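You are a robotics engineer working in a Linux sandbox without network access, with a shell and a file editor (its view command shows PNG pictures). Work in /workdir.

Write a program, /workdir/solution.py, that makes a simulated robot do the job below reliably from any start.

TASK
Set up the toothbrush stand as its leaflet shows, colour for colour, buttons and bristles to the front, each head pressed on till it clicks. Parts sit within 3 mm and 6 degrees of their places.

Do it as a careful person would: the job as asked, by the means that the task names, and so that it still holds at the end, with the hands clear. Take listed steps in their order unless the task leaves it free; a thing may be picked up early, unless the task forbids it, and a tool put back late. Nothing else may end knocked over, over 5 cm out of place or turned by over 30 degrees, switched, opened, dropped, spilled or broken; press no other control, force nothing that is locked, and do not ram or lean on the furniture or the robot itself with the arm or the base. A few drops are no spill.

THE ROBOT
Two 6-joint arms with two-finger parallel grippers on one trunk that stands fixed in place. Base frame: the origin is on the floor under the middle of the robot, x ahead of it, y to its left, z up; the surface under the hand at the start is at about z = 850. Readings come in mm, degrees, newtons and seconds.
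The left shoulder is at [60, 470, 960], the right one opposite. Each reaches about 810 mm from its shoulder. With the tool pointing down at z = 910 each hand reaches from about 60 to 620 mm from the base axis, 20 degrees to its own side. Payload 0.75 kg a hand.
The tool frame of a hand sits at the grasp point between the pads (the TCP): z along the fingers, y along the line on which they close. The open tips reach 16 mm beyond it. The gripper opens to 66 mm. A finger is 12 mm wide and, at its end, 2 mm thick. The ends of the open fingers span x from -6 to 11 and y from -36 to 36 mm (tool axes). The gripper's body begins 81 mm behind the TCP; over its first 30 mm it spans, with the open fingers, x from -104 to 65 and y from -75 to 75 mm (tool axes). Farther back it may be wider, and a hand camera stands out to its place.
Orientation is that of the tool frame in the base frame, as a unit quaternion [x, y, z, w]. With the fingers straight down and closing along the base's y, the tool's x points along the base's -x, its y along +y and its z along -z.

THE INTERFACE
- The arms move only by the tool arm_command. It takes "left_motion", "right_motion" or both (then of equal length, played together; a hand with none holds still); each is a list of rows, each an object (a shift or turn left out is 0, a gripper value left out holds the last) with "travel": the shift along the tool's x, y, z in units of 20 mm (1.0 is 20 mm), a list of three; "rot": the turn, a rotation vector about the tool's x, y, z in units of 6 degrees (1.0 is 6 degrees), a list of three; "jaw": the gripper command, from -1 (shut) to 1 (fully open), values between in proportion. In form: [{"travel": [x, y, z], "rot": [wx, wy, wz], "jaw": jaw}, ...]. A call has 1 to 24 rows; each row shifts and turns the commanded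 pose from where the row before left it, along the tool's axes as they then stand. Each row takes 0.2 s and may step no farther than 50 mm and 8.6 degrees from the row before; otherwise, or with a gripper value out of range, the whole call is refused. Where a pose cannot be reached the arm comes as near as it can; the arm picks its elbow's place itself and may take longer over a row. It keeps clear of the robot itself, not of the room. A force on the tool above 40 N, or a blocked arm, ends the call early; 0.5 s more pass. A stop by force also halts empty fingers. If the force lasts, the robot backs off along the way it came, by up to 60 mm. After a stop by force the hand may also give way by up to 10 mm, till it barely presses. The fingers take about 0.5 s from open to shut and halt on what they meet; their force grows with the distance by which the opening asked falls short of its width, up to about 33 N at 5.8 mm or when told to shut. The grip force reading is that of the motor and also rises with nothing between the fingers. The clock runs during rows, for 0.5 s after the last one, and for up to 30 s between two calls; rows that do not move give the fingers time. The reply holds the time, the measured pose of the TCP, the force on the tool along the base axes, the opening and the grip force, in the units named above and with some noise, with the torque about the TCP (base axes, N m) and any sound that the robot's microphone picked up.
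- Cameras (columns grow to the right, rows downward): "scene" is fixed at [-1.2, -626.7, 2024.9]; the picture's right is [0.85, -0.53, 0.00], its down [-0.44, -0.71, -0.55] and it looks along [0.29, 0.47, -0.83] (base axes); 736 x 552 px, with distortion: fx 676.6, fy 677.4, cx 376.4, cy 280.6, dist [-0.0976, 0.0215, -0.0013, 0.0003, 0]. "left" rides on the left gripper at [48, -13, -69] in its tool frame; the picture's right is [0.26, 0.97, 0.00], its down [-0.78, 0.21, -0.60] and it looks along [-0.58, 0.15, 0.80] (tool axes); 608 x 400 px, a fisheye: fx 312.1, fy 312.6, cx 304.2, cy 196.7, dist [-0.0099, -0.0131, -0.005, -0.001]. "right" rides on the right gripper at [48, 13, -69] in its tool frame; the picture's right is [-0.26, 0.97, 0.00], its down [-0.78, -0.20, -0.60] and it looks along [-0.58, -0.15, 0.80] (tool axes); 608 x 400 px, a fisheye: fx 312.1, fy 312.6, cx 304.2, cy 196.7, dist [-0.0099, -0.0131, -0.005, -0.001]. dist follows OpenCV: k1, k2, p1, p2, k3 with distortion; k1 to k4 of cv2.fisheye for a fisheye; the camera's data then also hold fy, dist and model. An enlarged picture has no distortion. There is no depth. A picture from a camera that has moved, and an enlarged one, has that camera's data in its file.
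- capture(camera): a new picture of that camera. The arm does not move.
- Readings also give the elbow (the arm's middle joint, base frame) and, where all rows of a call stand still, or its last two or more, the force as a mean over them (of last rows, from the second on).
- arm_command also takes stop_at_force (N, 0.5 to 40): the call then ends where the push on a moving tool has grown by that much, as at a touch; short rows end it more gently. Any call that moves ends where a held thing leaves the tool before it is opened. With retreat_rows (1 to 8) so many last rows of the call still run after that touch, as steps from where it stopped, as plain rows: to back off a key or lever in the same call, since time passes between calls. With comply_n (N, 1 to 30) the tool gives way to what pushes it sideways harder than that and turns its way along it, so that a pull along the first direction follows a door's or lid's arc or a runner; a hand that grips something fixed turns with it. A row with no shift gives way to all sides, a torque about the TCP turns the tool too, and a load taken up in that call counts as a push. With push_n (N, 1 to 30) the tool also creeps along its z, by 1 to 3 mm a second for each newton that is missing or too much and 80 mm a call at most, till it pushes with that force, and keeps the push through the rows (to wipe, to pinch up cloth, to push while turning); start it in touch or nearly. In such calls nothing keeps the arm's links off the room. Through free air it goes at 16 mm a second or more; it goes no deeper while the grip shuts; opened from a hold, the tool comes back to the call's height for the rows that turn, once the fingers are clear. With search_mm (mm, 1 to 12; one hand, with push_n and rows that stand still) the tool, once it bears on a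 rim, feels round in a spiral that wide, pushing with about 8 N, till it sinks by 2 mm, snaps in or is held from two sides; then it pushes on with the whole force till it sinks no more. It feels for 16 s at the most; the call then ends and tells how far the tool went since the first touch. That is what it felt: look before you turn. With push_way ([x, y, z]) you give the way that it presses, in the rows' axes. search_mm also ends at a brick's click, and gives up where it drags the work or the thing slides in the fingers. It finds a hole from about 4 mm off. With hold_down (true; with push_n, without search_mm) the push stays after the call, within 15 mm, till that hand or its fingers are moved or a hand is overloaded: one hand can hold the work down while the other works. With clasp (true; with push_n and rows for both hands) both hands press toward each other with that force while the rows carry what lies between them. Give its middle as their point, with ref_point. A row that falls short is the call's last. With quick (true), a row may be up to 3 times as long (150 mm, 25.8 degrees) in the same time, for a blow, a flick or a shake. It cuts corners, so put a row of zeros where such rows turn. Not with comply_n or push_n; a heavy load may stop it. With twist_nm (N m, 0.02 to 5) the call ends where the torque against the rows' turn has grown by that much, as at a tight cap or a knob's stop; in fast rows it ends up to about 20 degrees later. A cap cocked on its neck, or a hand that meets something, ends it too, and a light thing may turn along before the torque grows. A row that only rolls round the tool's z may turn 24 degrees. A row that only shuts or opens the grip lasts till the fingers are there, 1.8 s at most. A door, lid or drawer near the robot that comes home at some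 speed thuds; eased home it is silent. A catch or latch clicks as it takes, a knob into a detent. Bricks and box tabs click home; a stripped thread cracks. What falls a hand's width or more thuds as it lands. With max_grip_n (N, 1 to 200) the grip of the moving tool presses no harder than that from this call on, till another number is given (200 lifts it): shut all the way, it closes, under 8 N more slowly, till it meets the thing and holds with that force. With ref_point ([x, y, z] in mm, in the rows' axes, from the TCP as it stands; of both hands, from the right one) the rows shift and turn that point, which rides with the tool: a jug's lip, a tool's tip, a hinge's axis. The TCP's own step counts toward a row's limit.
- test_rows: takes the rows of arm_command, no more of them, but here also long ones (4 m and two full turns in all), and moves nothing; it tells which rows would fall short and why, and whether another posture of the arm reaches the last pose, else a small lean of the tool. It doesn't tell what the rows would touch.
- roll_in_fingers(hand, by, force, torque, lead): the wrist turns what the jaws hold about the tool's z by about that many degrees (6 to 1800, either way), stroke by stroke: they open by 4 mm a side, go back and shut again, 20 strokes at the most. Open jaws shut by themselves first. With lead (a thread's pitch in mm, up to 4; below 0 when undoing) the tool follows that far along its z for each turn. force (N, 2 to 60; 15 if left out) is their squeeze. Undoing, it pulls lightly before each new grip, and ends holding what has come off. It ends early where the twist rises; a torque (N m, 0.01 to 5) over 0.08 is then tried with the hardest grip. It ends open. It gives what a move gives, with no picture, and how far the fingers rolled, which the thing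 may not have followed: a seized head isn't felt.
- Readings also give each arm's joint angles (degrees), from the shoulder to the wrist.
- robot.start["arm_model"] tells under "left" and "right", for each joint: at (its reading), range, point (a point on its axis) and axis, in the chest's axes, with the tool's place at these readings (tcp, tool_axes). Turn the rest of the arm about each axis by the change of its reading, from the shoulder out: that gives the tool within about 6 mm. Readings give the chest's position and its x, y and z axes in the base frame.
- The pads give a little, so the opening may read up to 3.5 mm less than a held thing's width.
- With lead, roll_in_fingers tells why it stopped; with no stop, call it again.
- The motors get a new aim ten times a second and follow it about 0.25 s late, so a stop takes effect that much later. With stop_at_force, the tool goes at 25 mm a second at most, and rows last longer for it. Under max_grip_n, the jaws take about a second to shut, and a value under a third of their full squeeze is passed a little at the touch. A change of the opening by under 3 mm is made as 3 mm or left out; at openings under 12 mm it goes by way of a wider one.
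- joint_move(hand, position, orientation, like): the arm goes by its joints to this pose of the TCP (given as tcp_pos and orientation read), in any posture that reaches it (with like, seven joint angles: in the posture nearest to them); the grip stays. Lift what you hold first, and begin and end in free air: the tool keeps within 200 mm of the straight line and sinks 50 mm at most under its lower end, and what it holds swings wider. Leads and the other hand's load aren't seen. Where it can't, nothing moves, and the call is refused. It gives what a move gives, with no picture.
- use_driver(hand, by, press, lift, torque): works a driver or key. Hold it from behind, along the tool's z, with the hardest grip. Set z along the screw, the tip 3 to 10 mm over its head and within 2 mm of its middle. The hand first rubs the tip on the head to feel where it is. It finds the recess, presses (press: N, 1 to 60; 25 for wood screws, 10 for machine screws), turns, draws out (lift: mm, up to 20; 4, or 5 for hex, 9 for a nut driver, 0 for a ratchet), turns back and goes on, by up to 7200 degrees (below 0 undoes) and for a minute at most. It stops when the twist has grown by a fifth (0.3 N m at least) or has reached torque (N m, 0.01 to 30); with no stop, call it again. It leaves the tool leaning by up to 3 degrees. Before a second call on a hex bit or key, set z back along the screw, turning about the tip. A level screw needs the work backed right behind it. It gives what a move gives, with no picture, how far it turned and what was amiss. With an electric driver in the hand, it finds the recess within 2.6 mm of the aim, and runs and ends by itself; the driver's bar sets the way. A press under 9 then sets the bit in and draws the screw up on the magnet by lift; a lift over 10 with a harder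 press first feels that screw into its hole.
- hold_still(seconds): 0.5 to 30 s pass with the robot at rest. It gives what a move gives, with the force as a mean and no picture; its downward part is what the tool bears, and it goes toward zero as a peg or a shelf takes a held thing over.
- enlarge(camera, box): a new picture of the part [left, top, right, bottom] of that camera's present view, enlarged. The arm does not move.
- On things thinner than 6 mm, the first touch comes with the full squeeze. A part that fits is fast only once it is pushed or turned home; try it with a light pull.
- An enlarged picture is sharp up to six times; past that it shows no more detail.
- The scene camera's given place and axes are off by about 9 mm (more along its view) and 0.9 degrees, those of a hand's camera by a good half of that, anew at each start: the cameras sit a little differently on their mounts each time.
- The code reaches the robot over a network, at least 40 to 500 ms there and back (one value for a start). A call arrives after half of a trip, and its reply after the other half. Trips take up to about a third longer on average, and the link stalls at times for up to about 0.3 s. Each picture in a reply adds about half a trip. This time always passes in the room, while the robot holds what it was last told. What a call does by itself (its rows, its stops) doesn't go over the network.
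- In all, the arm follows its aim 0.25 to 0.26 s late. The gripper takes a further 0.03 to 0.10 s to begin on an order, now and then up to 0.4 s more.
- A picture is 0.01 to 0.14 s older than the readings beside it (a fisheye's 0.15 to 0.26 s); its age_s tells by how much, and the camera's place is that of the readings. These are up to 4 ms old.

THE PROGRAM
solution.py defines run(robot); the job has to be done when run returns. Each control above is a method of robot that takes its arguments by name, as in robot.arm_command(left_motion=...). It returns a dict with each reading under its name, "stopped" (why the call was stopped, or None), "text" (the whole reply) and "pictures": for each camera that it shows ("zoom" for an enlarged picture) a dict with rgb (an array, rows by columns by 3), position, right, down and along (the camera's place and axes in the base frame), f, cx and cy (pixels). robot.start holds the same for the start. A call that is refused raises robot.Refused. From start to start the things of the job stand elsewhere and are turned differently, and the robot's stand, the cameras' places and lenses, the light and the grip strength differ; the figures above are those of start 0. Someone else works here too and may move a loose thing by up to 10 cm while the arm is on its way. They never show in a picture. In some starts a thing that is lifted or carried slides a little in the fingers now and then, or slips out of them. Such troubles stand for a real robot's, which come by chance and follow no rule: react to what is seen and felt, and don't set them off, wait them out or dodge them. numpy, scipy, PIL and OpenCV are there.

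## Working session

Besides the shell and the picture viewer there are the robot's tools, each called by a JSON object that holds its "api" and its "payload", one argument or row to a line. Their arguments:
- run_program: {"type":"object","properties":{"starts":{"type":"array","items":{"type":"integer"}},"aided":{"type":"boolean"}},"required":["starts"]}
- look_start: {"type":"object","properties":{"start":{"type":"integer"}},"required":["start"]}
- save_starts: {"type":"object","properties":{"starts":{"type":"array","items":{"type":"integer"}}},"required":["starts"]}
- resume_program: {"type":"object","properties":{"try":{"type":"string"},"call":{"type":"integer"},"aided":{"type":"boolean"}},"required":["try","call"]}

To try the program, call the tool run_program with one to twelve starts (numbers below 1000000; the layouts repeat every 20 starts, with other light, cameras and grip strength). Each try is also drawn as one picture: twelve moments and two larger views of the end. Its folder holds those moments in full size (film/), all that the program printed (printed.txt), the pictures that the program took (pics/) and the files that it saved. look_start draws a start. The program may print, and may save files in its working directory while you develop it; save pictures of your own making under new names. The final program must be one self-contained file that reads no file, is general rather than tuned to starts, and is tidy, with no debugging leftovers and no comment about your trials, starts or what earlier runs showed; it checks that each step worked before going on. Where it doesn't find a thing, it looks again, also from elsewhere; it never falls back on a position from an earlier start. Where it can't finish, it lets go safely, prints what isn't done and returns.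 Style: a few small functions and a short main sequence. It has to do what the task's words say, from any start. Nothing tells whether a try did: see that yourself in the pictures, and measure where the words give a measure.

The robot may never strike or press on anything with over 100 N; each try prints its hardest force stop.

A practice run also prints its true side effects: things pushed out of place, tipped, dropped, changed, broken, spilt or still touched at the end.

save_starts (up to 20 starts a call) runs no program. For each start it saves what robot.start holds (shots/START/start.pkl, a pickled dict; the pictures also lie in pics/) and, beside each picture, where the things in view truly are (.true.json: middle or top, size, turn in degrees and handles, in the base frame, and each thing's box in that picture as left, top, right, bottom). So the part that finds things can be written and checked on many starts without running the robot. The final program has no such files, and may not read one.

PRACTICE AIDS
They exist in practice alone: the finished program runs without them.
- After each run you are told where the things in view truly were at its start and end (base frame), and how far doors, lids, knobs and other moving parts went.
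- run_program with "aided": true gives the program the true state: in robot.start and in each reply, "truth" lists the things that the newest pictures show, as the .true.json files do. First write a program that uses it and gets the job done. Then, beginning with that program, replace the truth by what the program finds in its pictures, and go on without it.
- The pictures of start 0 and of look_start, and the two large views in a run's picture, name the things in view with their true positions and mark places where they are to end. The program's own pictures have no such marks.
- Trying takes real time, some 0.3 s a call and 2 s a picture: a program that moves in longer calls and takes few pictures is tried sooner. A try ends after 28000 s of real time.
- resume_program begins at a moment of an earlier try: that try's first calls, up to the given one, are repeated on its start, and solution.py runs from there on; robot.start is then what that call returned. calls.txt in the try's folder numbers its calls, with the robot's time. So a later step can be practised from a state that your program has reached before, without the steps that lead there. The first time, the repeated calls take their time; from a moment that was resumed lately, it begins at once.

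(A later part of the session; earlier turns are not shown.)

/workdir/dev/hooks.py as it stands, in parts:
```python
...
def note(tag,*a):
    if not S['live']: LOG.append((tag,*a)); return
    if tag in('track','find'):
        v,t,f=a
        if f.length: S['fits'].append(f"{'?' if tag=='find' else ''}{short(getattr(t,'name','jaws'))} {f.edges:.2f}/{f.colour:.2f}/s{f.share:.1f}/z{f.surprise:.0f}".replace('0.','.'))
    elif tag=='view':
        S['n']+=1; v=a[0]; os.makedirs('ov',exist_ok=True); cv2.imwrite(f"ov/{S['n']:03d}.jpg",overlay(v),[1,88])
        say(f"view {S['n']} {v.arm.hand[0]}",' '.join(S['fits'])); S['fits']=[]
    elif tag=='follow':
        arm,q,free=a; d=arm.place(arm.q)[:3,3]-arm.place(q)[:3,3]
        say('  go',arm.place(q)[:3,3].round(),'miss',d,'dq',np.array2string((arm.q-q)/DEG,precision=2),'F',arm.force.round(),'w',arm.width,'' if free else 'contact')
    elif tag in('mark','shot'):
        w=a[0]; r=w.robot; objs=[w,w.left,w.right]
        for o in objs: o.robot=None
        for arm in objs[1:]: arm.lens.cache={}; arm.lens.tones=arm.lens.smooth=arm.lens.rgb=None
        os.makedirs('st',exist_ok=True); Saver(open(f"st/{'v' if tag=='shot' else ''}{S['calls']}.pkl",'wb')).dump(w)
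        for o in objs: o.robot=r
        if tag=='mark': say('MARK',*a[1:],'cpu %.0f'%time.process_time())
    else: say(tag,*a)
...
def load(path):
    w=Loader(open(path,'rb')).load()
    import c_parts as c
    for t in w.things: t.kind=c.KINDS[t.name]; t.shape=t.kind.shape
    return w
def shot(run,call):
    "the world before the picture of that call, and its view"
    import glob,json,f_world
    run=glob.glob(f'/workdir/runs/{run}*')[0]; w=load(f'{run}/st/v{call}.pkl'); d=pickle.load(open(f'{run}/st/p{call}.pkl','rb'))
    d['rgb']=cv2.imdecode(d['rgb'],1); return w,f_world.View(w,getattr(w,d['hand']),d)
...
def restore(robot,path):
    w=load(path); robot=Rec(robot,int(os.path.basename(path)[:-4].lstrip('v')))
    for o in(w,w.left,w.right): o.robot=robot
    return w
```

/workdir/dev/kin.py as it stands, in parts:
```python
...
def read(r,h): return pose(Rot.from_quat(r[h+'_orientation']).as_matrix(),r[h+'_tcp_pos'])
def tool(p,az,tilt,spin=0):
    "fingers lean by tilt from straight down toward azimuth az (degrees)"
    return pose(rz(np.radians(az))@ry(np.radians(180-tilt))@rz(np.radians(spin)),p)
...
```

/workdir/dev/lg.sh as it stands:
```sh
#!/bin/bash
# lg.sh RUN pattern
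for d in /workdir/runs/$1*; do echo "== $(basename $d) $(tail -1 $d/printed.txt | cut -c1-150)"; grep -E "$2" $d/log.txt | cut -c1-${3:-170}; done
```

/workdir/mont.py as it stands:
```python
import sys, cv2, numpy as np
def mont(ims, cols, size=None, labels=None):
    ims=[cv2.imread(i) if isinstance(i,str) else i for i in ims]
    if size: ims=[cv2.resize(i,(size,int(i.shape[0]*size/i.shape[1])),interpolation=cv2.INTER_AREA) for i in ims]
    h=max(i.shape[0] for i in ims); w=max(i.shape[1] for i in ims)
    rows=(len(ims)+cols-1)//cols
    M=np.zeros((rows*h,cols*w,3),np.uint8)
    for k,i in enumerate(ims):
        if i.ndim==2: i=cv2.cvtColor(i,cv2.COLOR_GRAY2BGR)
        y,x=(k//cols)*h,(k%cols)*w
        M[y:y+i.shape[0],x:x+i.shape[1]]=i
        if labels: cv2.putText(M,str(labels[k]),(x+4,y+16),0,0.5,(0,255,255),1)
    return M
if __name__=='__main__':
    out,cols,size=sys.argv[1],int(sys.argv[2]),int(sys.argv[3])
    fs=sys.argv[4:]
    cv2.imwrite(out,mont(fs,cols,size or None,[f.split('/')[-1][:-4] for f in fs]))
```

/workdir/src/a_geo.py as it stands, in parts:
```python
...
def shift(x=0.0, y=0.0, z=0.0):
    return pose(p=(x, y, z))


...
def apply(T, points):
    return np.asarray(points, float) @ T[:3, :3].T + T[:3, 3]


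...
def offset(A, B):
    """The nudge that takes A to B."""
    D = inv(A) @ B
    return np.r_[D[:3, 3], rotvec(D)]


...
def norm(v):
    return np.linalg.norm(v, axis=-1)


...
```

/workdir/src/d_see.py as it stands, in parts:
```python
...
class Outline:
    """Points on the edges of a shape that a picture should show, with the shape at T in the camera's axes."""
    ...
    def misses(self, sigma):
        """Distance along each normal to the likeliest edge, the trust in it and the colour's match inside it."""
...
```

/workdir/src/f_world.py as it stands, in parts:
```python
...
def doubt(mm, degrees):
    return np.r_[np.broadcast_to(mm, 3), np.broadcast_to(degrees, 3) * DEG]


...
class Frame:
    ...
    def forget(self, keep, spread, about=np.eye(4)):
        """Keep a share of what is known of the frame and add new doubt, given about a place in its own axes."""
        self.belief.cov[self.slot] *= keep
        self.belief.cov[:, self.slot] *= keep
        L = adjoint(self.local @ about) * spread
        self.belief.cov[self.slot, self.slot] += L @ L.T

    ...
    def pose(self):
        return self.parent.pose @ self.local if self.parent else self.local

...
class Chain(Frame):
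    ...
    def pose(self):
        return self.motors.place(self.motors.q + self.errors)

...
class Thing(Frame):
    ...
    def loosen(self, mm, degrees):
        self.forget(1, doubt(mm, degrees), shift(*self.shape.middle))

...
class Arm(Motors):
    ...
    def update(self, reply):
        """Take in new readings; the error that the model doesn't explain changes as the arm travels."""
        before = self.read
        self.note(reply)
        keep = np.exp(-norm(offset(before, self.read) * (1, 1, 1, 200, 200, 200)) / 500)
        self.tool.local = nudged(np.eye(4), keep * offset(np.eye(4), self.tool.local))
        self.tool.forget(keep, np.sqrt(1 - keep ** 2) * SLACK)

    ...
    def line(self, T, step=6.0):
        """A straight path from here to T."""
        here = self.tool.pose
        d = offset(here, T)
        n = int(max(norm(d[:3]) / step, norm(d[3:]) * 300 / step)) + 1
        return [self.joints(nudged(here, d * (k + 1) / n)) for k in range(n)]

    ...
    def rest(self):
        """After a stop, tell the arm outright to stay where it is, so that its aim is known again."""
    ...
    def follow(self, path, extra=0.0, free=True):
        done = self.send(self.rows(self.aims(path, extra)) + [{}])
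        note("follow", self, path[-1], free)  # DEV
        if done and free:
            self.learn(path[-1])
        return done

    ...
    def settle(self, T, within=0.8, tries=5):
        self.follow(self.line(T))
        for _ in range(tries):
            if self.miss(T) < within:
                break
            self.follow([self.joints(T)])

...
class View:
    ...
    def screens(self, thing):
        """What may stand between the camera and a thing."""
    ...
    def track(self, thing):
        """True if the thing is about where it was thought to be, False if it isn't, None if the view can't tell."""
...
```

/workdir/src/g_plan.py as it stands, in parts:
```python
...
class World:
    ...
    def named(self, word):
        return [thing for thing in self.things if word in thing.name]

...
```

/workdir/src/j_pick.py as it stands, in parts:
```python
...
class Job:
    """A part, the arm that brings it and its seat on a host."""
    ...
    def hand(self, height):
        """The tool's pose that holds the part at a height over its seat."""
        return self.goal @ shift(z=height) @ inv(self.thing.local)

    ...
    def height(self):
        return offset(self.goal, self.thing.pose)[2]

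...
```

```bash
cd /workdir; dev/lg.sh 035 "." 230 | grep -v "  go" | head -70
```

```text
== 035_start4 g_plan.Stuck: the pink handle doesn't go in
[93] view 1 l base .76/.76/s.5/z1 bar .98/.35/s1.0/z1 whitH .67/.83/s1.0/z1 blacH .66/.84/s.7/z2 pinkH .75/.80/s1.0/z1 blueR .69/.66/s1.0/z1 greeR .66/.60/s.4/z0
[93] plan bar 13.5 (((0, 13, 40, 0), (1, 13, 40, 0)), 0)
[98] view 2 l base .71/.83/s1.0/z1 bar .88/.55/s.9/z3 whitH .88/.90/s.5/z2 blacH .71/.77/s.6/z1 pinkH .64/.36/s.2/z2 yellR .86/.54/s1.0/z1
[100] view 3 l base .67/.90/s.9/z1 bar .89/.51/s.9/z1 whitH .90/.95/s.3/z1 blacH .74/.74/s.6/z1 pinkH .59/.26/s.2/z1 yellR .87/.58/s1.0/z1
[104] grip 43.0 44
[106] view 4 l base .74/.89/s.5/z0 bar .85/.46/s.9/z1 whitH .55/.35/s.1/z1 blacH .85/.81/s.5/z2 pinkH .64/.46/s.3/z2 yellR .90/.53/s1.0/z1
[106] held [-0.1 -0.2  0.7  0.2  0.1 -0.6]
[109] view 5 l base .83/.84/s.1/z1 bar .85/.49/s.9/z1 tube .80/.86/s1.0/z1 cup .54/.84/s.7/z2 head .44/.98/s.2/z0 head .52/.89/s.6/z1 cove .97/.88/s.6/z1
[112] view 6 r base .75/.76/s.7/z1 bar .41/.53/s.8/z5 blacH .49/.61/s.5/z1 tube 1.00/.78/s.1/z1 cup .69/.80/s.8/z1 head .92/.88/s1.0/z1 head .82/.77/s1.0/z1 flos .89/.82/s.8/z1 cove .95/.74/s.6/z1 cove .51/.86/s1.0/z1 blueR .49/.1
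[113] view 7 l base .74/.83/s.3/z2 bar .24/.37/s.9/z3 tube .72/.86/s1.0/z2 cup .75/.86/s.7/z1 head .17/.94/s.1/z0 head .27/.88/s.6/z1 flos .90/.77/s.2/z0 cove 1.00/.90/s.6/z1
[114] view 8 r base .71/.69/s.8/z1 bar .22/.33/s.8/z3 cove .96/.89/s.7/z1
[114] rel [ 1.9 -5.  28.7 -0.2 -0.4 -0.2] [0.2 0.2 0.2 0.2 0.1 0.1]
[118] view 9 l base .72/.78/s.3/z1 bar .83/.48/s.9/z2 tube .80/.85/s1.0/z0 cup .84/.80/s.7/z1 head .38/.96/s.2/z0 head .61/.91/s.6/z1 flos 1.00/.83/s.3/z0 cove .75/.85/s1.0/z1
[119] view 10 r base .72/.75/s.7/z1 bar .83/.45/s.8/z3 cove .91/.90/s.7/z1
[119] rel [ 0.   0.2 10.7  0.3 -0.  -0. ] [0.1 0.2 0.1 0.1 0.1 0.1]
[121]   poise [0.4 0.3 0.7] [0.  0.3 0. ]
[122]   poise [0.3 0.4 0.1] [-0.1  0.2 -0.1]
[123]   poise [ 0.1  0.4 -0.4] [-0.1  0.2 -0.1]
[124] peck 0 [ 0.2  0.1 -4.4  0.  -0.2  0.1] [ 0.7 -0.2  3.8]
[125] down [ 1.   0.4 -0.1  0.1 -0.5  0.2] [-1.8  2.3  7.7]
[129] view 11 l base .85/.74/s.3/z1 bar .97/.74/s.8/z1 tube .68/.86/s1.0/z1 cup .74/.83/s.9/z1 head .74/.81/s1.0/z1 head .66/.71/s.7/z0 head .54/.84/s.6/z0 cove .92/.70/s1.0/z1
[130] view 12 r base .70/.75/s.6/z2 bar .95/.61/s.8/z3 cove .91/.90/s.5/z0
[130] END bar [ 0.3 -0.2 -0.5 -0.3 -0.1  0.1]
[132] MARK bar cpu 4
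[135] view 13 l whitH .88/.86/s.5/z1 blacH .59/.62/s.7/z3 pinkH .73/.79/s.9/z1 blueR .99/.45/s.4/z0 yellR .71/.42/s.4/z1 greeR .84/.70/s1.0/z1
[136] view 14 l whitH .86/.78/s.5/z3 blacH .45/.21/s.1/z1 pinkH .71/.78/s1.0/z2 blueR 1.00/.45/s.3/z1 yellR .83/.34/s.4/z1 greeR .92/.77/s1.0/z1
[136] turn pink handle 0.0 [433. 392. 383. 377. 382. 373. 370. 373. 389. 391. 400. 395. 410. 400. 402. 399. 400. 402. 394. 402. 404. 405. 389. 384. 373. 377. 371. 372. 377. 386. 392. 377. 389. 384. 387. 392.]
[136] plan pink handle 0.2 (((0, 62, 50, 0), (1, 62, 50, 0)), 0)
[140] view 15 l pinkH .71/.78/s1.0/z1 base .96/.82/s.0/z1 whitH .80/.77/s.5/z1 blacH .86/.72/s.4/z1 pinkH .86/.75/s.9/z3 blueR .69/.78/s1.0/z0 yellR .89/.21/s1.0/z1 greeR .82/.67/s1.0/z1
[142] view 16 l bar .53/.02/s.1/z1 whitH .85/.75/s.5/z1 blacH .81/.72/s.3/z0 pinkH .83/.70/s.9/z1 blueR .71/.69/s.8/z0 yellR .97/.30/s1.0/z1 greeR .82/.63/s1.0/z1
[145] grip 26.9 27.8
[147] view 17 l base .62/.86/s.2/z1 whitH .77/.51/s.2/z0 blacH .76/.28/s.1/z0 pinkH .88/.58/s.7/z1 blueR .79/.75/s.6/z1 yellR .94/.40/s1.0/z1 greeR .95/.53/s1.0/z1
[147] held [-0.5 -0.  -0.6 -0.2  0.6 -0.7]
[150] view 18 l base 1.00/.92/s.0/z0 pinkH .93/.54/s.7/z1 tube .73/.42/s.3/z1 cup .66/.02/s.1/z1 head .91/.83/s1.0/z2 head .76/.85/s.6/z0 head .80/.93/s.3/z1 cove .87/.82/s.5/z0 cove .88/.83/s1.0/z1
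[153] view 19 r base .84/.78/s.5/z1 bar .90/.59/s.8/z2 pinkH .80/.81/s.9/z2 tube .67/.55/s.2/z1 cup .66/.68/s.8/z1 head .90/.93/s1.0/z1 head .83/.76/s1.0/z1 head .90/.82/s1.0/z1 flos .87/.79/s.9/z0 cove .85/.11/s.7/z1 cove .93/.86
[154] view 20 l base .76/.77/s.0/z2 bar .95/.80/s.0/z2 pinkH .91/.73/s.2/z3 tube .85/.34/s.3/z1 cup .46/.02/s.1/z1 cove .81/.84/s1.0/z2
[155] view 21 r base .59/.79/s.1/z2 bar .92/.64/s.3/z4 pinkH .72/.69/s.2/z4
[155] rel [ 1.9 -3.3 38.4 -0.4 -0.6 -1.1] [0.2 0.2 0.2 0.2 0.1 0.9]
[158] view 22 l base .98/.98/s.0/z1 bar .95/.77/s.1/z1 pinkH .66/.68/s.2/z2 tube .79/.09/s.1/z1 cup .90/.77/s.1/z3 cove .85/.81/s1.0/z2
[159] view 23 r base .65/.79/s.1/z1 bar .94/.57/s.2/z2 pinkH .74/.60/s.3/z6
[159] rel [-1.  -0.2 23.7 -0.2 -0.1  0.6] [0.1 0.2 0.2 0.1 0.1 0.8]
[161]   poise [-0.5  0.4 -0.2] [ 0.   0.  -0.4]
[162]   poise [-0.8  0.8 -2. ] [ 0.   0.3 -0.5]
[163]   poise [ 1.2 -0.9  2.1] [-0.1  0.1 -0.4]
[164]   poise [-1.1  1.  -0.2] [ 0.1  0.1 -0.5]
[165]   poise [-0.1  0.1  0.7] [ 0.1  0.1 -0.4]
[166] peck 0 [ 2.6  0.9  1.2 -0.2 -0.9  0.3] [ 1.7 -2.2  6.2]
[168] view 24 l base .96/.94/s.0/z1 bar .96/.70/s.1/z3 pinkH .93/.57/s.2/z1 tube .76/.07/s.1/z0 cup .91/.75/s.1/z2 cove .85/.79/s1.0/z1
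[169] view 25 r base .64/.73/s.1/z1 bar .93/.50/s.2/z3 pinkH .58/.47/s.3/z4
[169] rel [ 0.8  0.3 18.8 -0.8 -0.5  0.5] [0.3 0.2 0.4 0.2 0.3 1.1]
[171]   poise [ 1.5  2.7 -0.2] [-0.2  0.1 -0.4]
[172]   poise [2.  1.5 1.1] [-0.4  0.1 -0.4]
[173]   poise [ 0.6 -0.  -1.2] [-0.4  0.  -0.4]
[174]   poise [ 0.2 -0.2  0.2] [-0.4  0.  -0.4]
[175] peck 1 [ 2.6  0.8  0.5  0.1 -0.8  0.7] [0.2 2.2 5.2]
[177] view 26 l base 1.00/.97/s.0/z1 bar .95/.71/s.1/z1 pinkH .72/.49/s.3/z3 tube .87/.08/s.1/z0 cup .88/.78/s.1/z1 cove .89/.79/s1.0/z1
[178] view 27 r base .59/.76/s.1/z1 bar .94/.47/s.2/z1 pinkH .25/.37/s.3/z3
[178] rel [ 2.6 -0.8 18.2 -0.8 -1.6  0.3] [0.4 0.2 0.4 0.2 0.4 1.2]
[180]   poise [ 1.5  2.3 -0.7] [-0.1  0.  -0.4]
[181]   poise [2.1 1.2 1.1] [-0.3  0.  -0.5]
[182]   poise [-0.  -0.7 -0.8] [-0.2  0.1 -0.4]
[183]   poise [ 0.5 -0.3  1.1] [-0.3  0.  -0.5]
[184]   poise [-0.6  0.7 -0.6] [-0.2  0.3 -0.6]
[185]   poise [-0.5 -1.1  1.2] [-0.2  0.1 -0.5]
[186] peck 2 [ 3.5 -0.   0.5 -0.  -0.7  0.7] [0.5 1.7 4.5]
[188] view 28 l base .91/.89/s.0/z1 bar .97/.71/s.1/z1 pinkH .73/.51/s.3/z3 cup .80/.77/s.1/z1 cove .89/.80/s1.0/z1
[189] view 29 r base .64/.77/s.1/z1 bar .94/.54/s.2/z1 pinkH .24/.41/s.3/z3
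[189] rel [ 2.5 -1.4 18.1 -0.3 -1.5  0.3] [0.3 0.2 0.4 0.2 0.4 1.4]
[191]   poise [0.6 0.3 0.6] [ 0.   0.2 -0.3]
```

```bash
cd /workdir; dev/lg.sh 035 "peck|rel" 230 ; sed -n '/^\[159\]/,/^\[176\]/p' runs/035_start4/log.txt | cut -c1-200; python mont.py tmp/m.png 3 500 runs/035_start4/ov/{017,019,022,023,026,027}.jpg
```

```text
== 035_start4 g_plan.Stuck: the pink handle doesn't go in
[114] rel [ 1.9 -5.  28.7 -0.2 -0.4 -0.2] [0.2 0.2 0.2 0.2 0.1 0.1]
[119] rel [ 0.   0.2 10.7  0.3 -0.  -0. ] [0.1 0.2 0.1 0.1 0.1 0.1]
[124] peck 0 [ 0.2  0.1 -4.4  0.  -0.2  0.1] [ 0.7 -0.2  3.8]
[155] rel [ 1.9 -3.3 38.4 -0.4 -0.6 -1.1] [0.2 0.2 0.2 0.2 0.1 0.9]
[159] rel [-1.  -0.2 23.7 -0.2 -0.1  0.6] [0.1 0.2 0.2 0.1 0.1 0.8]
[166] peck 0 [ 2.6  0.9  1.2 -0.2 -0.9  0.3] [ 1.7 -2.2  6.2]
[169] rel [ 0.8  0.3 18.8 -0.8 -0.5  0.5] [0.3 0.2 0.4 0.2 0.3 1.1]
[175] peck 1 [ 2.6  0.8  0.5  0.1 -0.8  0.7] [0.2 2.2 5.2]
[178] rel [ 2.6 -0.8 18.2 -0.8 -1.6  0.3] [0.4 0.2 0.4 0.2 0.4 1.2]
[186] peck 2 [ 3.5 -0.   0.5 -0.  -0.7  0.7] [0.5 1.7 4.5]
[189] rel [ 2.5 -1.4 18.1 -0.3 -1.5  0.3] [0.3 0.2 0.4 0.2 0.4 1.4]
[197] peck 3 [ 1.9  0.2  0.1 -0.2 -0.7  0.5] [ 0.9 -0.7  5.7]
[200] rel [ 0.7 -1.3 17.5 -0.1 -1.2  0.2] [0.3 0.2 0.4 0.2 0.4 1.5]
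[208] peck 4 [ 3.5  0.6 -0.4  0.1 -0.9  0.7] [ 3.5 -1.4  7.3]
[211] rel [-2.7 -1.6 17.2 -0.   0.7  0.4] [1.1 1.1 0.5 0.7 0.8 1.7]
[219] peck 5 [ 1.7  0.1 -0.9 -0.2 -0.4  0.6] [ 2.1 -1.2  5.4]
[222] rel [-2.8 -1.7 17.4 -0.4  0.8  0.3] [1.5 1.5 0.6 1.  1.1 1.8]
[229] peck 6 [ 1.7  0.2 -1.  -0.1 -0.4  0.6] [ 2.9 -0.7  5.1]
[232] rel [ 4.2 -1.8 19.7 -1.  -4.   0.1] [0.3 0.3 0.4 0.2 0.4 1.7]
[240] peck 7 [ 3.7  0.9 -0.3 -0.1 -1.1  0.8] [ 2.2 -0.7  7.2]
[159] view 23 r base .65/.79/s.1/z1 bar .94/.57/s.2/z2 pinkH .74/.60/s.3/z6
[159] rel [-1.  -0.2 23.7 -0.2 -0.1  0.6] [0.1 0.2 0.2 0.1 0.1 0.8]
[161]   poise [-0.5  0.4 -0.2] [ 0.   0.  -0.4]
[162]   poise [-0.8  0.8 -2. ] [ 0.   0.3 -0.5]
[163]   poise [ 1.2 -0.9  2.1] [-0.1  0.1 -0.4]
[164]   poise [-1.1  1.  -0.2] [ 0.1  0.1 -0.5]
[165]   poise [-0.1  0.1  0.7] [ 0.1  0.1 -0.4]
[166] peck 0 [ 2.6  0.9  1.2 -0.2 -0.9  0.3] [ 1.7 -2.2  6.2]
[168] view 24 l base .96/.94/s.0/z1 bar .96/.70/s.1/z3 pinkH .93/.57/s.2/z1 tube .76/.07/s.1/z0 cup .91/.75/s.1/z2 cove .85/.79/s1.0/z1
[169] view 25 r base .64/.73/s.1/z1 bar .93/.50/s.2/z3 pinkH .58/.47/s.3/z4
[169] rel [ 0.8  0.3 18.8 -0.8 -0.5  0.5] [0.3 0.2 0.4 0.2 0.3 1.1]
[171]   poise [ 1.5  2.7 -0.2] [-0.2  0.1 -0.4]
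[172]   poise [2.  1.5 1.1] [-0.4  0.1 -0.4]
[173]   poise [ 0.6 -0.  -1.2] [-0.4  0.  -0.4]
[174]   poise [ 0.2 -0.2  0.2] [-0.4  0.  -0.4]
[175] peck 1 [ 2.6  0.8  0.5  0.1 -0.8  0.7] [0.2 2.2 5.2]
[177] view 26 l base 1.00/.97/s.0/z1 bar .95/.71/s.1/z1 pinkH .72/.49/s.3/z3 tube .87/.08/s.1/z0 cup .88/.78/s.1/z1 cove .89/.79/s1.0/z1
[178] view 27 r base .59/.76/s.1/z1 bar .94/.47/s.2/z1 pinkH .25/.37/s.3/z3
[178] rel [ 2.6 -0.8 18.2 -0.8 -1.6  0.3] [0.4 0.2 0.4 0.2 0.4 1.2]
[180]   poise [ 1.5  2.3 -0.7] [-0.1  0.  -0.4]
[181]   poise [2.1 1.2 1.1] [-0.3  0.  -0.5]
[182]   poise [-0.  -0.7 -0.8] [-0.2  0.1 -0.4]
[183]   poise [ 0.5 -0.3  1.1] [-0.3  0.  -0.5]
[184]   poise [-0.6  0.7 -0.6] [-0.2  0.3 -0.6]
[185]   poise [-0.5 -1.1  1.2] [-0.2  0.1 -0.5]
[186] peck 2 [ 3.5 -0.   0.5 -0.  -0.7  0.7] [0.5 1.7 4.5]
[188] view 28 l base .91/.89/s.0/z1 bar .97/.71/s.1/z1 pinkH .73/.51/s.3/z3 cup .80/.77/s.1/z1 cove .89/.80/s1.0/z1
[189] view 29 r base .64/.77/s.1/z1 bar .94/.54/s.2/z1 pinkH .24/.41/s.3/z3
[189] rel [ 2.5 -1.4 18.1 -0.3 -1.5  0.3] [0.3 0.2 0.4 0.2 0.4 1.4]
[191]   poise [0.6 0.3 0.6] [ 0.   0.2 -0.3]
[192]   poise [ 1.6 -1.1 -0.3] [ 0.   0.2 -0.3]
[193]   poise [ 1.  -0.  -0.8] [ 0.   0.  -0.4]
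[194]   poise [ 0.9  1.6 -1.4] [-0.   0.3 -0.6]
[195]   poise [ 1.1 -0.8  3.8] [-0.2  0.1 -0.5]
[196]   poise [-0.1  0.4 -1.9] [-0.1  0.2 -0.6]
[197] peck 3 [ 1.9  0.2  0.1 -0.2 -0.7  0.5] [ 0.9 -0.7  5.7]
[199] view 30 l base .73/.68/s.0/z0 bar .97/.68/s.1/z1 pinkH .68/.48/s.3/z3 cup .82/.60/s.1/z1 cove .91/.84/s1.0/z1
[200] view 31 r base .64/.80/s.1/z1 bar .91/.60/s.2/z3 pinkH .18/.49/s.2/z1
[200] rel [ 0.7 -1.3 17.5 -0.1 -1.2  0.2] [0.3 0.2 0.4 0.2 0.4 1.5]
[202]   poise [ 3.  -1.5  2.2] [-0.2 -0.1 -0.2]
[203]   poise [ 1.4  0.6 -0.8] [-0.2  0.1 -0.5]
[204]   poise [1.3 0.  0.7] [-0.3  0.1 -0.4]
[205]   poise [-0.8  0.4  0.4] [-0.3  0.1 -0.4]
[206]   poise [-0.2 -0.5  0.4] [-0.3  0.1 -0.4]
[207]   poise [-0.6 -0.7  0.2] [-0.2  0.  -0.4]
[208] peck 4 [ 3.5  0.6 -0.4  0.1 -0.9  0.7] [ 3.5 -1.4  7.3]
[210] view 32 l base .93/.65/s.0/z1 bar .88/.68/s.1/z2 pinkH .64/.46/s.3/z4 cup .69/.22/s.1/z0 cove .92/.90/s.8/z0
[211] view 33 r base .63/.78/s.1/z1 bar .83/.61/s.2/z4 pinkH .16/.53/s.2/z4
[211] rel [-2.7 -1.6 17.2 -0.   0.7  0.4] [1.1 1.1 0.5 0.7 0.8 1.7]
[213]   poise [ 0.9 -3.   3.4] [-0.2  0.  -0.4]
[214]   poise [-0.8 -1.1 -1.3] [ 0.1  0.2 -0.2]
[215]   poise [ 0.4  0.5 -0.7] [-0.   0.2 -0.4]
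[216]   poise [ 1.5  1.4 -0.1] [-0.1  0.2 -0.5]
[217]   poise [2.4 0.5 1.7] [-0.4  0.  -0.5]
[218]   poise [-0.9  0.2 -2.5] [-0.1  0.2 -0.5]
[219] peck 5 [ 1.7  0.1 -0.9 -0.2 -0.4  0.6] [ 2.1 -1.2  5.4]
[221] view 34 l base .97/.69/s.0/z0 bar .98/.69/s.1/z1 pinkH .65/.46/s.3/z5 cup .70/.17/s.1/z1 cove .90/.90/s.8/z1
[222] view 35 r base .65/.68/s.1/z1 bar .85/.59/s.2/z2 pinkH .21/.50/s.2/z3
[222] rel [-2.8 -1.7 17.4 -0.4  0.8  0.3] [1.5 1.5 0.6 1.  1.1 1.8]
[224]   poise [ 1.1 -2.1  4.4] [-0.2  0.1 -0.3]
[225]   poise [ 0.3 -1.4 -1.6] [-0.1  0.1 -0.4]
[226]   poise [ 0.6  1.1 -3.1] [-0.2  0.4 -0.5]
[227]   poise [0.  0.9 0.9] [-0.2  0.4 -0.6]
[228]   poise [-0.3  0.3  0.5] [-0.2  0.3 -0.6]
[229] peck 6 [ 1.7  0.2 -1.  -0.1 -0.4  0.6] [ 2.9 -0.7  5.1]
[231] view 36 l base .97/.71/s.0/z1 bar .97/.70/s.1/z1 pinkH .68/.47/s.3/z5 cup .59/.02/s.1/z1 cove .92/.89/s.8/z0
[232] view 37 r base .60/.68/s.1/z1 bar .90/.64/s.2/z1 pinkH .29/.51/s.3/z2
[232] rel [ 4.2 -1.8 19.7 -1.  -4.   0.1] [0.3 0.3 0.4 0.2 0.4 1.7]
[234]   poise [-0.2 -2.1  4.7] [-0.3 -0.1 -0.5]
[235]   poise [-1.4 -1.3 -2.6] [-0.1  0.2 -0.5]
[236]   poise [ 0.7  0.2 -0.6] [-0.1  0.2 -0.6]
[237]   poise [ 1.4 -0.5  2.8] [-0.2 -0.  -0.5]
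[238]   poise [-0.1  0.3 -3.3] [-0.2  0.2 -0.8]
[239]   poise [ 0.8 -0.9  3.5] [-0.3  0.  -0.7]
[240] peck 7 [ 3.7  0.9 -0.3 -0.1 -1.1  0.8] [ 2.2 -0.7  7.2]
```

View /workdir/tmp/m.png

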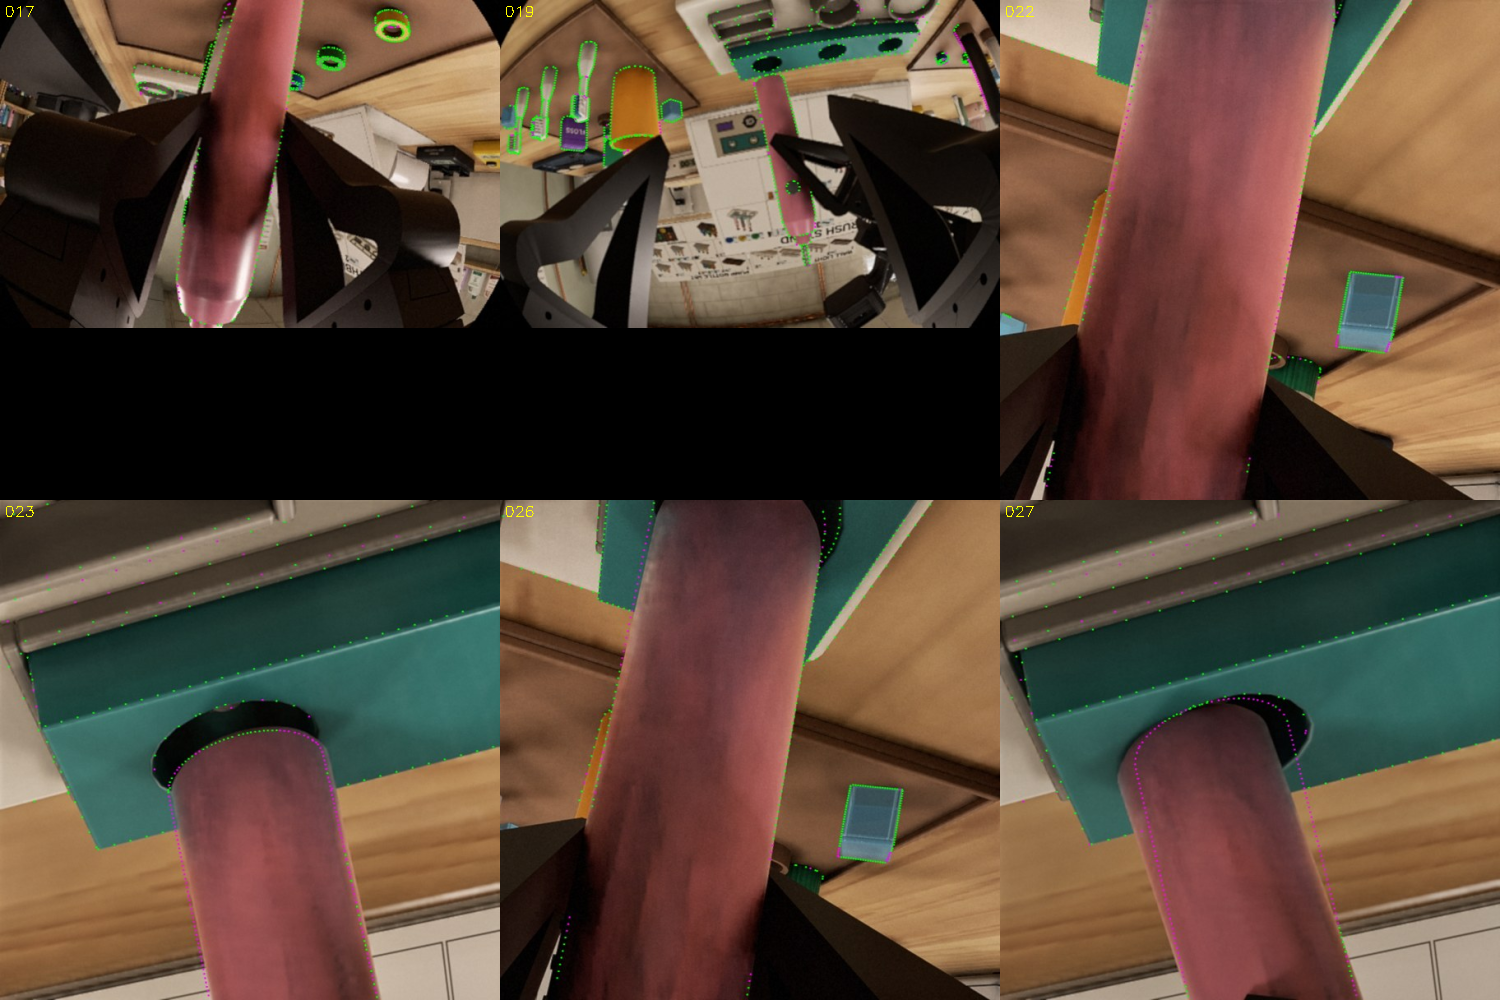

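```bash
cd /workdir; ls runs/035_start4/pics | head -50 | tr '\n' ' '; python - <<'E'
import pickle,cv2,numpy as np
ims=[]
for c in (159,169,178,155):
    d=pickle.load(open(f'runs/035_start4/st/p{c}.pkl','rb')); im=cv2.imdecode(d['rgb'],1)[...,::-1]; print(im.shape,d['f'])
    ims.append(cv2.resize((255*(im/255.)**.7).astype(np.uint8),(700,700),interpolation=cv2.INTER_CUBIC))
cv2.imwrite('tmp/m.png',np.vstack([np.hstack(ims[:2]),np.hstack(ims[2:])]))
E
```

```text
128_left.json 128_left.png 135_left.json 135_left.png 137_left.json 137_left.png 143_left.json 143_left.png 147_left.json 147_left.png 150_right.json 150_right.png 151_zoom.json 151_zoom.png 152_zoom.json 152_zoom.png 157_zoom.json 157_zoom.png 158_zoom.json 158_zoom.png 169_left.json 169_left.png 170_zoom.json 170_zoom.png 176_left.json 176_left.png 177_zoom.json 177_zoom.png 181_left.json 181_left.png 184_left.json 184_left.png 189_left.json 189_left.png 192_left.json 192_left.png 196_right.json 196_right.png 197_zoom.json 197_zoom.png 198_zoom.json 198_zoom.png 201_zoom.json 201_zoom.png 202_zoom.json 202_zoom.png 212_zoom.json 212_zoom.png 213_zoom.json 213_zoom.png (608, 608, 3) 1591.7
(608, 608, 3) 1591.7
(608, 608, 3) 1586.1
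(608, 608, 3) 1604.8
```

View /workdir/tmp/m.png

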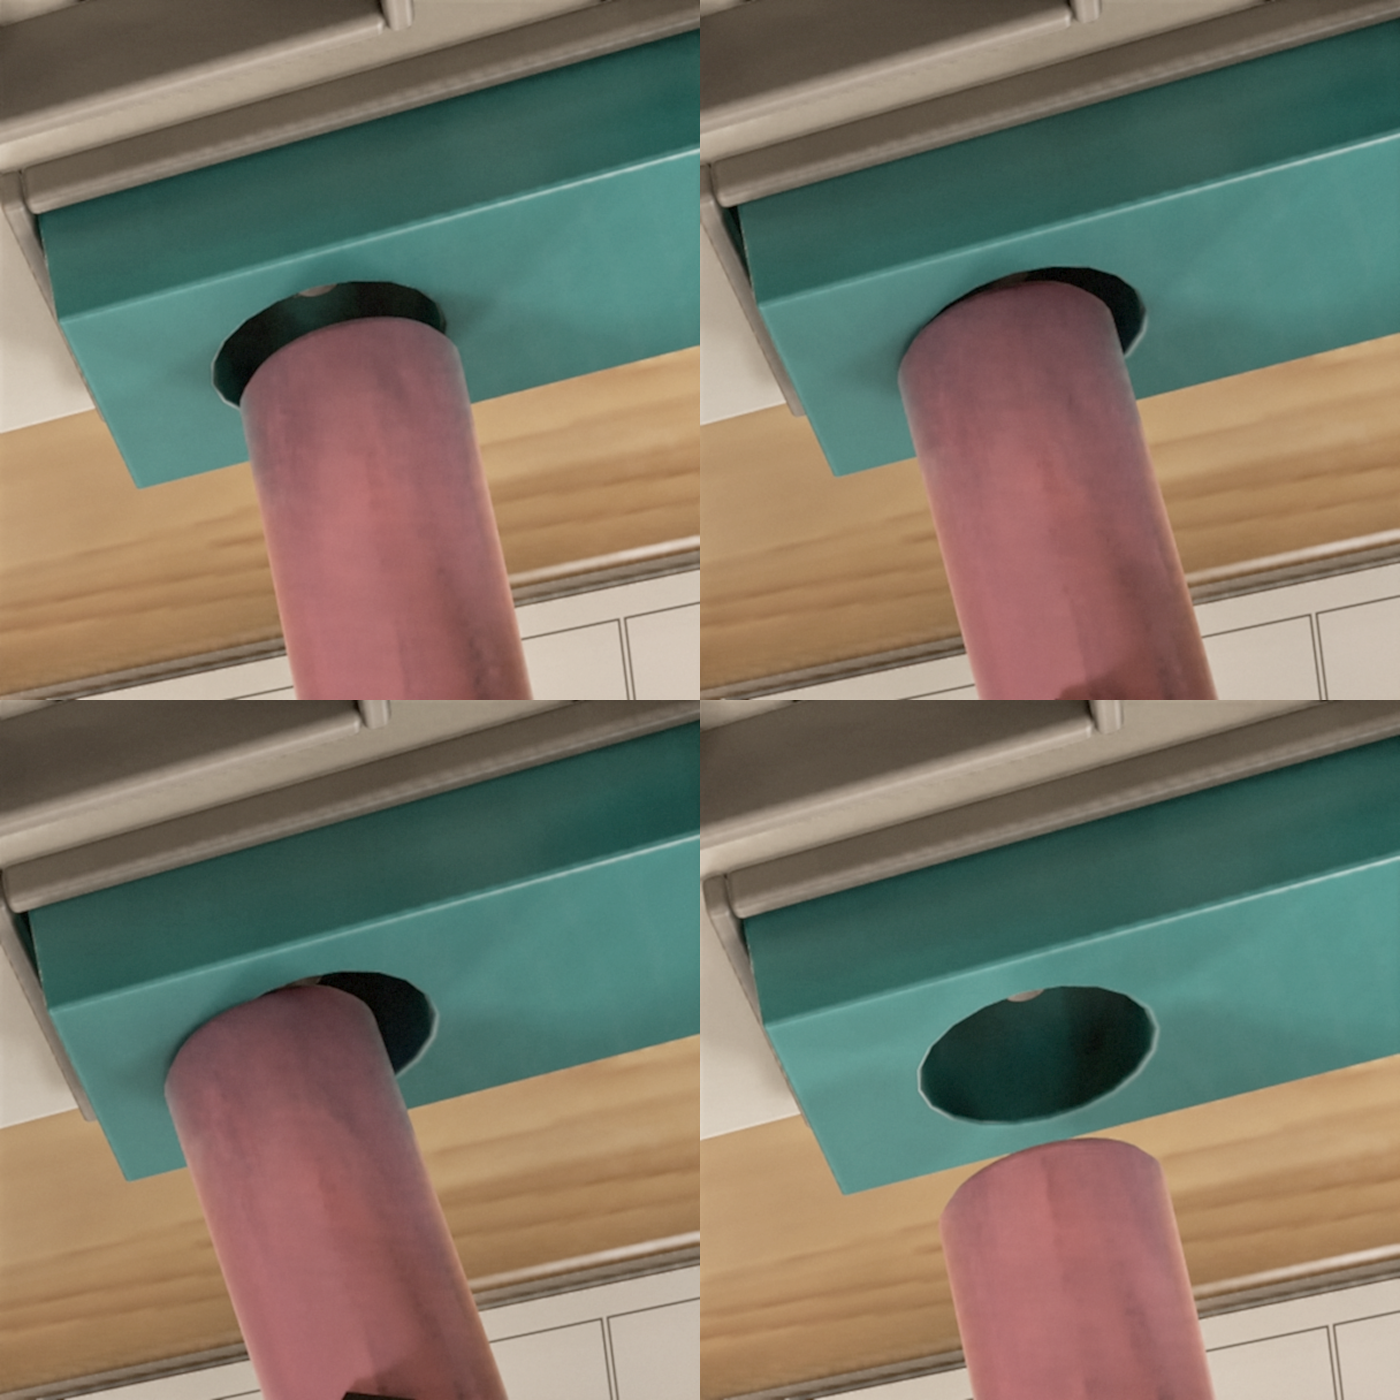

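```bash
cd /workdir; export OMP_NUM_THREADS=1 OPENBLAS_NUM_THREADS=1; cat dev/shapefit.py | head -60; cat > tmp/h1.py <<'E'
import sys; sys.path[:0]=['/workdir/dev','/workdir/src']
import hooks
from j_pick import *
import json
print([ (t['name'],t.get('size')) for t in json.load(open('shots/4/pics/000_scene.true.json'))['things']])
for c in (135,136,140,142,147,150,153,154,155,158,159):
    w,v=hooks.shot('035',c); t=w.named('pink handle')[0]
    for k in (w.base,w.named('bar')[0],t): v.track(k)
    o=Outline(t.shape,inv(v.pose)@t.pose,v.picture,v.screens(t),1500)
    m,tr,_=o.misses(4 if v.picture.focal[0]>1000 else 2)
    P=apply(inv(v.pose)@t.pose,o.points); mm=m*norm(P)/v.picture.focal[0]
    side=(np.abs(o.way[:,2])>.95)&(tr>.3)&(norm(o.points[:,:2])>13)&(o.points[:,1]>-13.95)
    L=np.sign(np.cross(o.points[:,:2],inv(inv(v.pose)@t.pose)[:2,3]))
    out=[]
    for z0,z1 in ((0,2),(2,6),(6,12),(12,20),(20,30),(30,45),(45,60),(60,80),(80,100),(100,123)):
        s=side&(o.points[:,2]>=z0)&(o.points[:,2]<z1); a,b=s&(L>0),s&(L<0)
        out.append('%5.2f'%((np.median(mm[a])+np.median(mm[b]))/2) if a.sum()>1 and b.sum()>1 else '  -  ')
    print(c,v.arm.hand[0],int(v.picture.focal[0]),*out)
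E
python tmp/h1.py
```

```text
"""dev: refine shape parameters over many views"""
import sys; sys.path[:0]=['/workdir','/workdir/dev','/workdir/src']
from d_see import *
np.set_printoptions(precision=2,suppress=True,linewidth=200)
def draw(pic,items,screens=(),k=2,im=None):
    if im is None: im=cv2.resize(pic.rgb[...,::-1],None,fx=k,fy=k,interpolation=cv2.INTER_CUBIC)
    for shape,T in items:
        o=Outline(shape,T,pic,screens,400)
        if len(o.points)==0: continue
        m,t,_=o.misses(1.5)
        for u,mm,tt in zip(o.pixels,m,t):
            cv2.circle(im,tuple(np.round(((u+.5)*k-.5)*16).astype(int)),12,(0,255,0) if abs(mm)<1.2 and tt>.3 else (255,0,255),-1,cv2.LINE_AA,4)
    return im
def crop(im,pic,shape,T,k=2,m=20,size=None):
    u=pic.project(apply(T,shape.points))*k; lo=np.maximum(u.min(0)-m,0).astype(int); hi=(u.max(0)+m).astype(int)
    c=im[lo[1]:hi[1],lo[0]:hi[0]]
    if size and c.size: s=size/max(c.shape[:2]); c=cv2.resize(c,None,fx=s,fy=s,interpolation=cv2.INTER_AREA if s<1 else cv2.INTER_CUBIC)
    return c
def fit(build,P,free,views,sigmas=(4,3,2,1.5,1,1,1),prior=2.,quiet=False):
    """views: dicts pic,T,cov,(screens),(kw),(group). updates P and view['T']"""
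    P0=dict(P); parts=lambda S:list(S.solids)+[h for s in S.solids for h in s.holes]
    for v in views: v.setdefault('T0',v['T'].copy())
    for sigma in sigmas:
        H=np.eye(len(free))/prior**2; g=np.array([P0[f]-P[f] for f in free])/prior**2; G={}; cache={}
        for n,v in enumerate(views):
            key=str(v.get('kw'))
            if key not in cache:
                S=build(P,**v.get('kw',{})); ds=[]
                for f in free:
                    S2=build({**P,f:P[f]+1e-3},**v.get('kw',{}))
                    ds.append((np.vstack([b.points[a.ends] for a,b in zip(parts(S),parts(S2))])-S.ends)/1e-3)
                cache[key]=S,np.array(ds)
            S,ds=cache[key]; v['S']=S; v['found']=0
            o=Outline(S,v['T'],v['pic'],v.get('screens',()),600)
            if len(o.points)<15: continue
            m,t,_=o.misses(sigma*v.get('px',1)); e=S.ends[o.edge]; s=(norm(o.points-e[:,0])/norm(e[:,1]-e[:,0]))[:,None]
            if 'mask' in v: t=t*v['mask'](o)
            B=np.einsum('fnj,nj->nf',ds[:,o.edge,0]*(1-s)+ds[:,o.edge,1]*s,o.rate[:,:3]); L=root(v['cov']); A=o.rate@L
            w=t/(1+(m/sigma/v.get('px',1))**2)**2*o.spacing/10/.5**2
            z=np.linalg.lstsq(L,offset(v['T0'],v['T']),rcond=None)[0]
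            k=G.setdefault(v.get('group',n),[np.eye(6),0,-z,L,[]]); k[0]=k[0]+A.T@(w[:,None]*A); k[1]=k[1]+A.T@(w[:,None]*B); k[2]=k[2]+A.T@(w*m); k[4].append(v)
            H+=B.T@(w[:,None]*B); g+=B.T@(w*m); v['found']=(t*(abs(m)<1)).mean()
        for A,C,ga,L,_ in G.values(): H-=C.T@np.linalg.solve(A,C); g-=C.T@np.linalg.solve(A,ga)
        d=np.linalg.solve(H,g)
        for f,x in zip(free,d): P[f]+=x
        for A,C,ga,L,vs in G.values():
            for v in vs: v['T']=nudged(v['T'],L@np.linalg.solve(A,ga-C@d))
    sd=np.sqrt(np.diag(np.linalg.inv(H)))
    if not quiet: print(' '.join(f'{f}={P[f]:.2f}'+(f'({s:.1f})' if s>.15 else '') for f,s in zip(free,sd)),'| found',np.array([v['found'] for v in views]))
def camcov(T,mm,deg):
    "covariance of the object's nudge from camera uncertainty"
    G=np.array([offset(T,inv(nudged(np.eye(4),e*1e-4))@T)/1e-4 for e in np.eye(6)]).T
    return G@np.diag([mm**2]*3+[(deg*DEG)**2]*3)@G.T
[('toothbrush stand base', [240.0, 120.0, 38.0]), ('brush holder bar', [190.0, 44.0, 18.0]), ('white toothbrush handle', [28.0, 28.0, 165.0]), ('blue ring', [22.0, 21.0, 9.0]), ('bristle cover', [21.0, 21.0, 24.0]), ('black toothbrush handle', [28.0, 28.0, 165.0]), ('yellow ring', [22.0, 21.0, 9.0]), ('bristle cover', [21.0, 21.0, 24.0]), ('pink toothbrush handle', [28.0, 28.0, 165.0]), ('green ring', [22.0, 21.0, 9.0]), ('bristle cover', [21.0, 21.0, 24.0]), ('rinse cup', [56.0, 56.0, 80.0]), ('mint toothpaste tube', [47.0, 32.0, 124.0]), ('purple floss box', [42.0, 18.0, 48.0]), ('sonic brush head', [15.0, 19.0, 76.0]), ('sonic brush head', [15.0, 19.0, 76.0])]
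135 l 312   -     -    0.15  0.27  0.64 -0.25 -0.07 -0.05 -0.01 -0.41
136 l 683  0.63 -0.26 -0.26  0.39  0.31  0.32 -0.03  0.15  0.10 -0.04
140 l 312   -     -   -0.49  0.31 -0.17  0.30 -0.06  0.04  0.05  0.02
142 l 312   -     -     -    0.22  0.08  0.22  0.03 -0.22 -0.01 -0.04
147 l 312   -     -     -    0.18  0.11  0.01  0.02 -0.01 -0.17  0.00
150 l 312   -     -   -0.15 -0.08 -0.02  0.02  0.14  0.12 -0.04 -0.02
153 r 312 -0.50 -0.12 -0.19 -0.30 -0.38 -0.44  0.13   -     -   -0.38
154 l 807   -     -    0.09  0.08  0.08  0.06 -0.03   -     -     -  
155 r 1604 -0.08 -0.04 -0.02  0.22  0.02   -     -     -     -     -  
158 l 769   -     -    0.01  0.09  0.19  0.15  0.18  0.13   -     -  
159 r 1591 -0.12 -0.13 -0.10 -0.02 -0.02 -0.08   -     -     -     -  /workdir/tmp/h1.py:13: DeprecationWarning: Arrays of 2-dimensional vectors are deprecated. Use arrays of 3-dimensional vectors instead. (deprecated in NumPy 2.0)
  L=np.sign(np.cross(o.points[:,:2],inv(inv(v.pose)@t.pose)[:2,3]))
```

```bash
cd /workdir; python - <<'E'
import cv2,numpy as np
ims=[cv2.resize(cv2.imread(f'runs/035_start4/ov/{c:03d}.jpg'),(760,760),interpolation=cv2.INTER_CUBIC) for c in (21,23)]
cv2.imwrite('tmp/m.png',(255*(np.hstack(ims)/255.)**.7).astype(np.uint8))
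E
```

```text
(no output)
```

View /workdir/tmp/m.png

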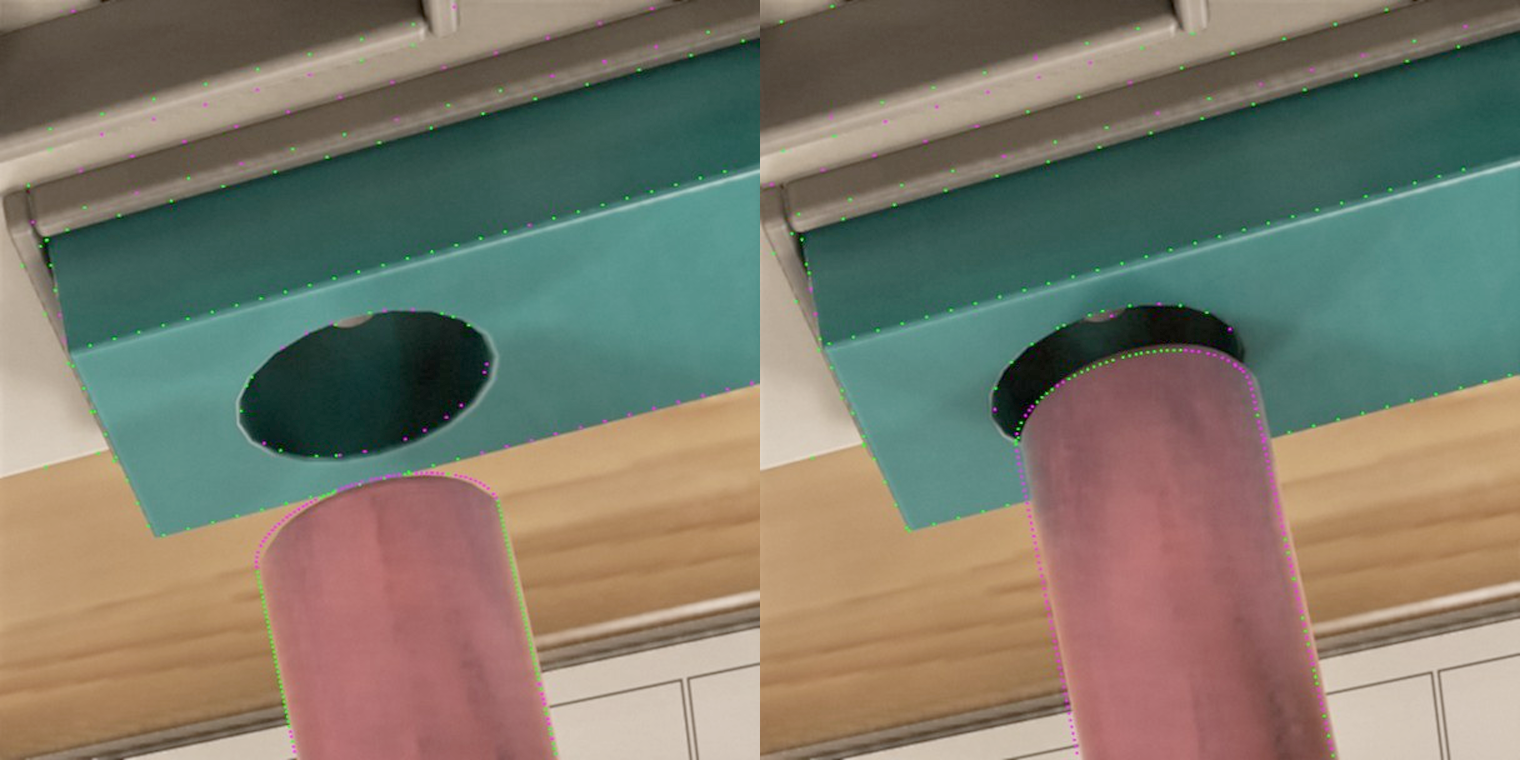

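```bash
cd /workdir; cat > solution.py <<'E'
import os; os.environ['OMP_NUM_THREADS']=os.environ['OPENBLAS_NUM_THREADS']='1'
import sys; sys.path[:0]=['/workdir/dev','/workdir/src']
import hooks,pickle
from j_pick import *
def run(robot):
    w=hooks.restore(robot,'/workdir/runs/035_start4/st/v159.pkl'); arm=w.left
    t=arm.held; j=Job(w,arm,t,w.named('bar')[0],shift(65))
    def watch():
        arm.tool.forget(0.5,doubt(1.2,0.5)); t.loosen(0.3,1.0); a=t.local.copy(); b=t.pose.copy(); j.watch()
        note('X','surprise',offset(b,t.pose)/doubt(1,1),'in grip',offset(a,t.local)/doubt(1,1),'tool',offset(np.eye(4),arm.tool.local)/doubt(1,1))
    for d in ((0,0),(2,0),(-2,0),(0,2),(0,-2)):
        watch()
        arm.settle(shift(*d)@j.hand(18+4),0.8)
        note('X','start',offset(j.goal,t.pose)/doubt(1,1))
        way=(arm.read[:3,:3].T@-UP).tolist()
        r=w.robot.arm_command(left_motion=[{}]*4,push_n=6,search_mm=4,push_way=way); arm.update(r)
        note('X',r['text'][:600].replace('\n',' | '))
        note('X','after',offset(j.goal,t.pose)/doubt(1,1),arm.force)
        arm.rest(); watch()
        arm.follow(arm.line(shift(z=32-j.height())@arm.tool.pose)); watch(); arm.settle(j.hand(24),1.5)
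E
```

```text
(no output)
```

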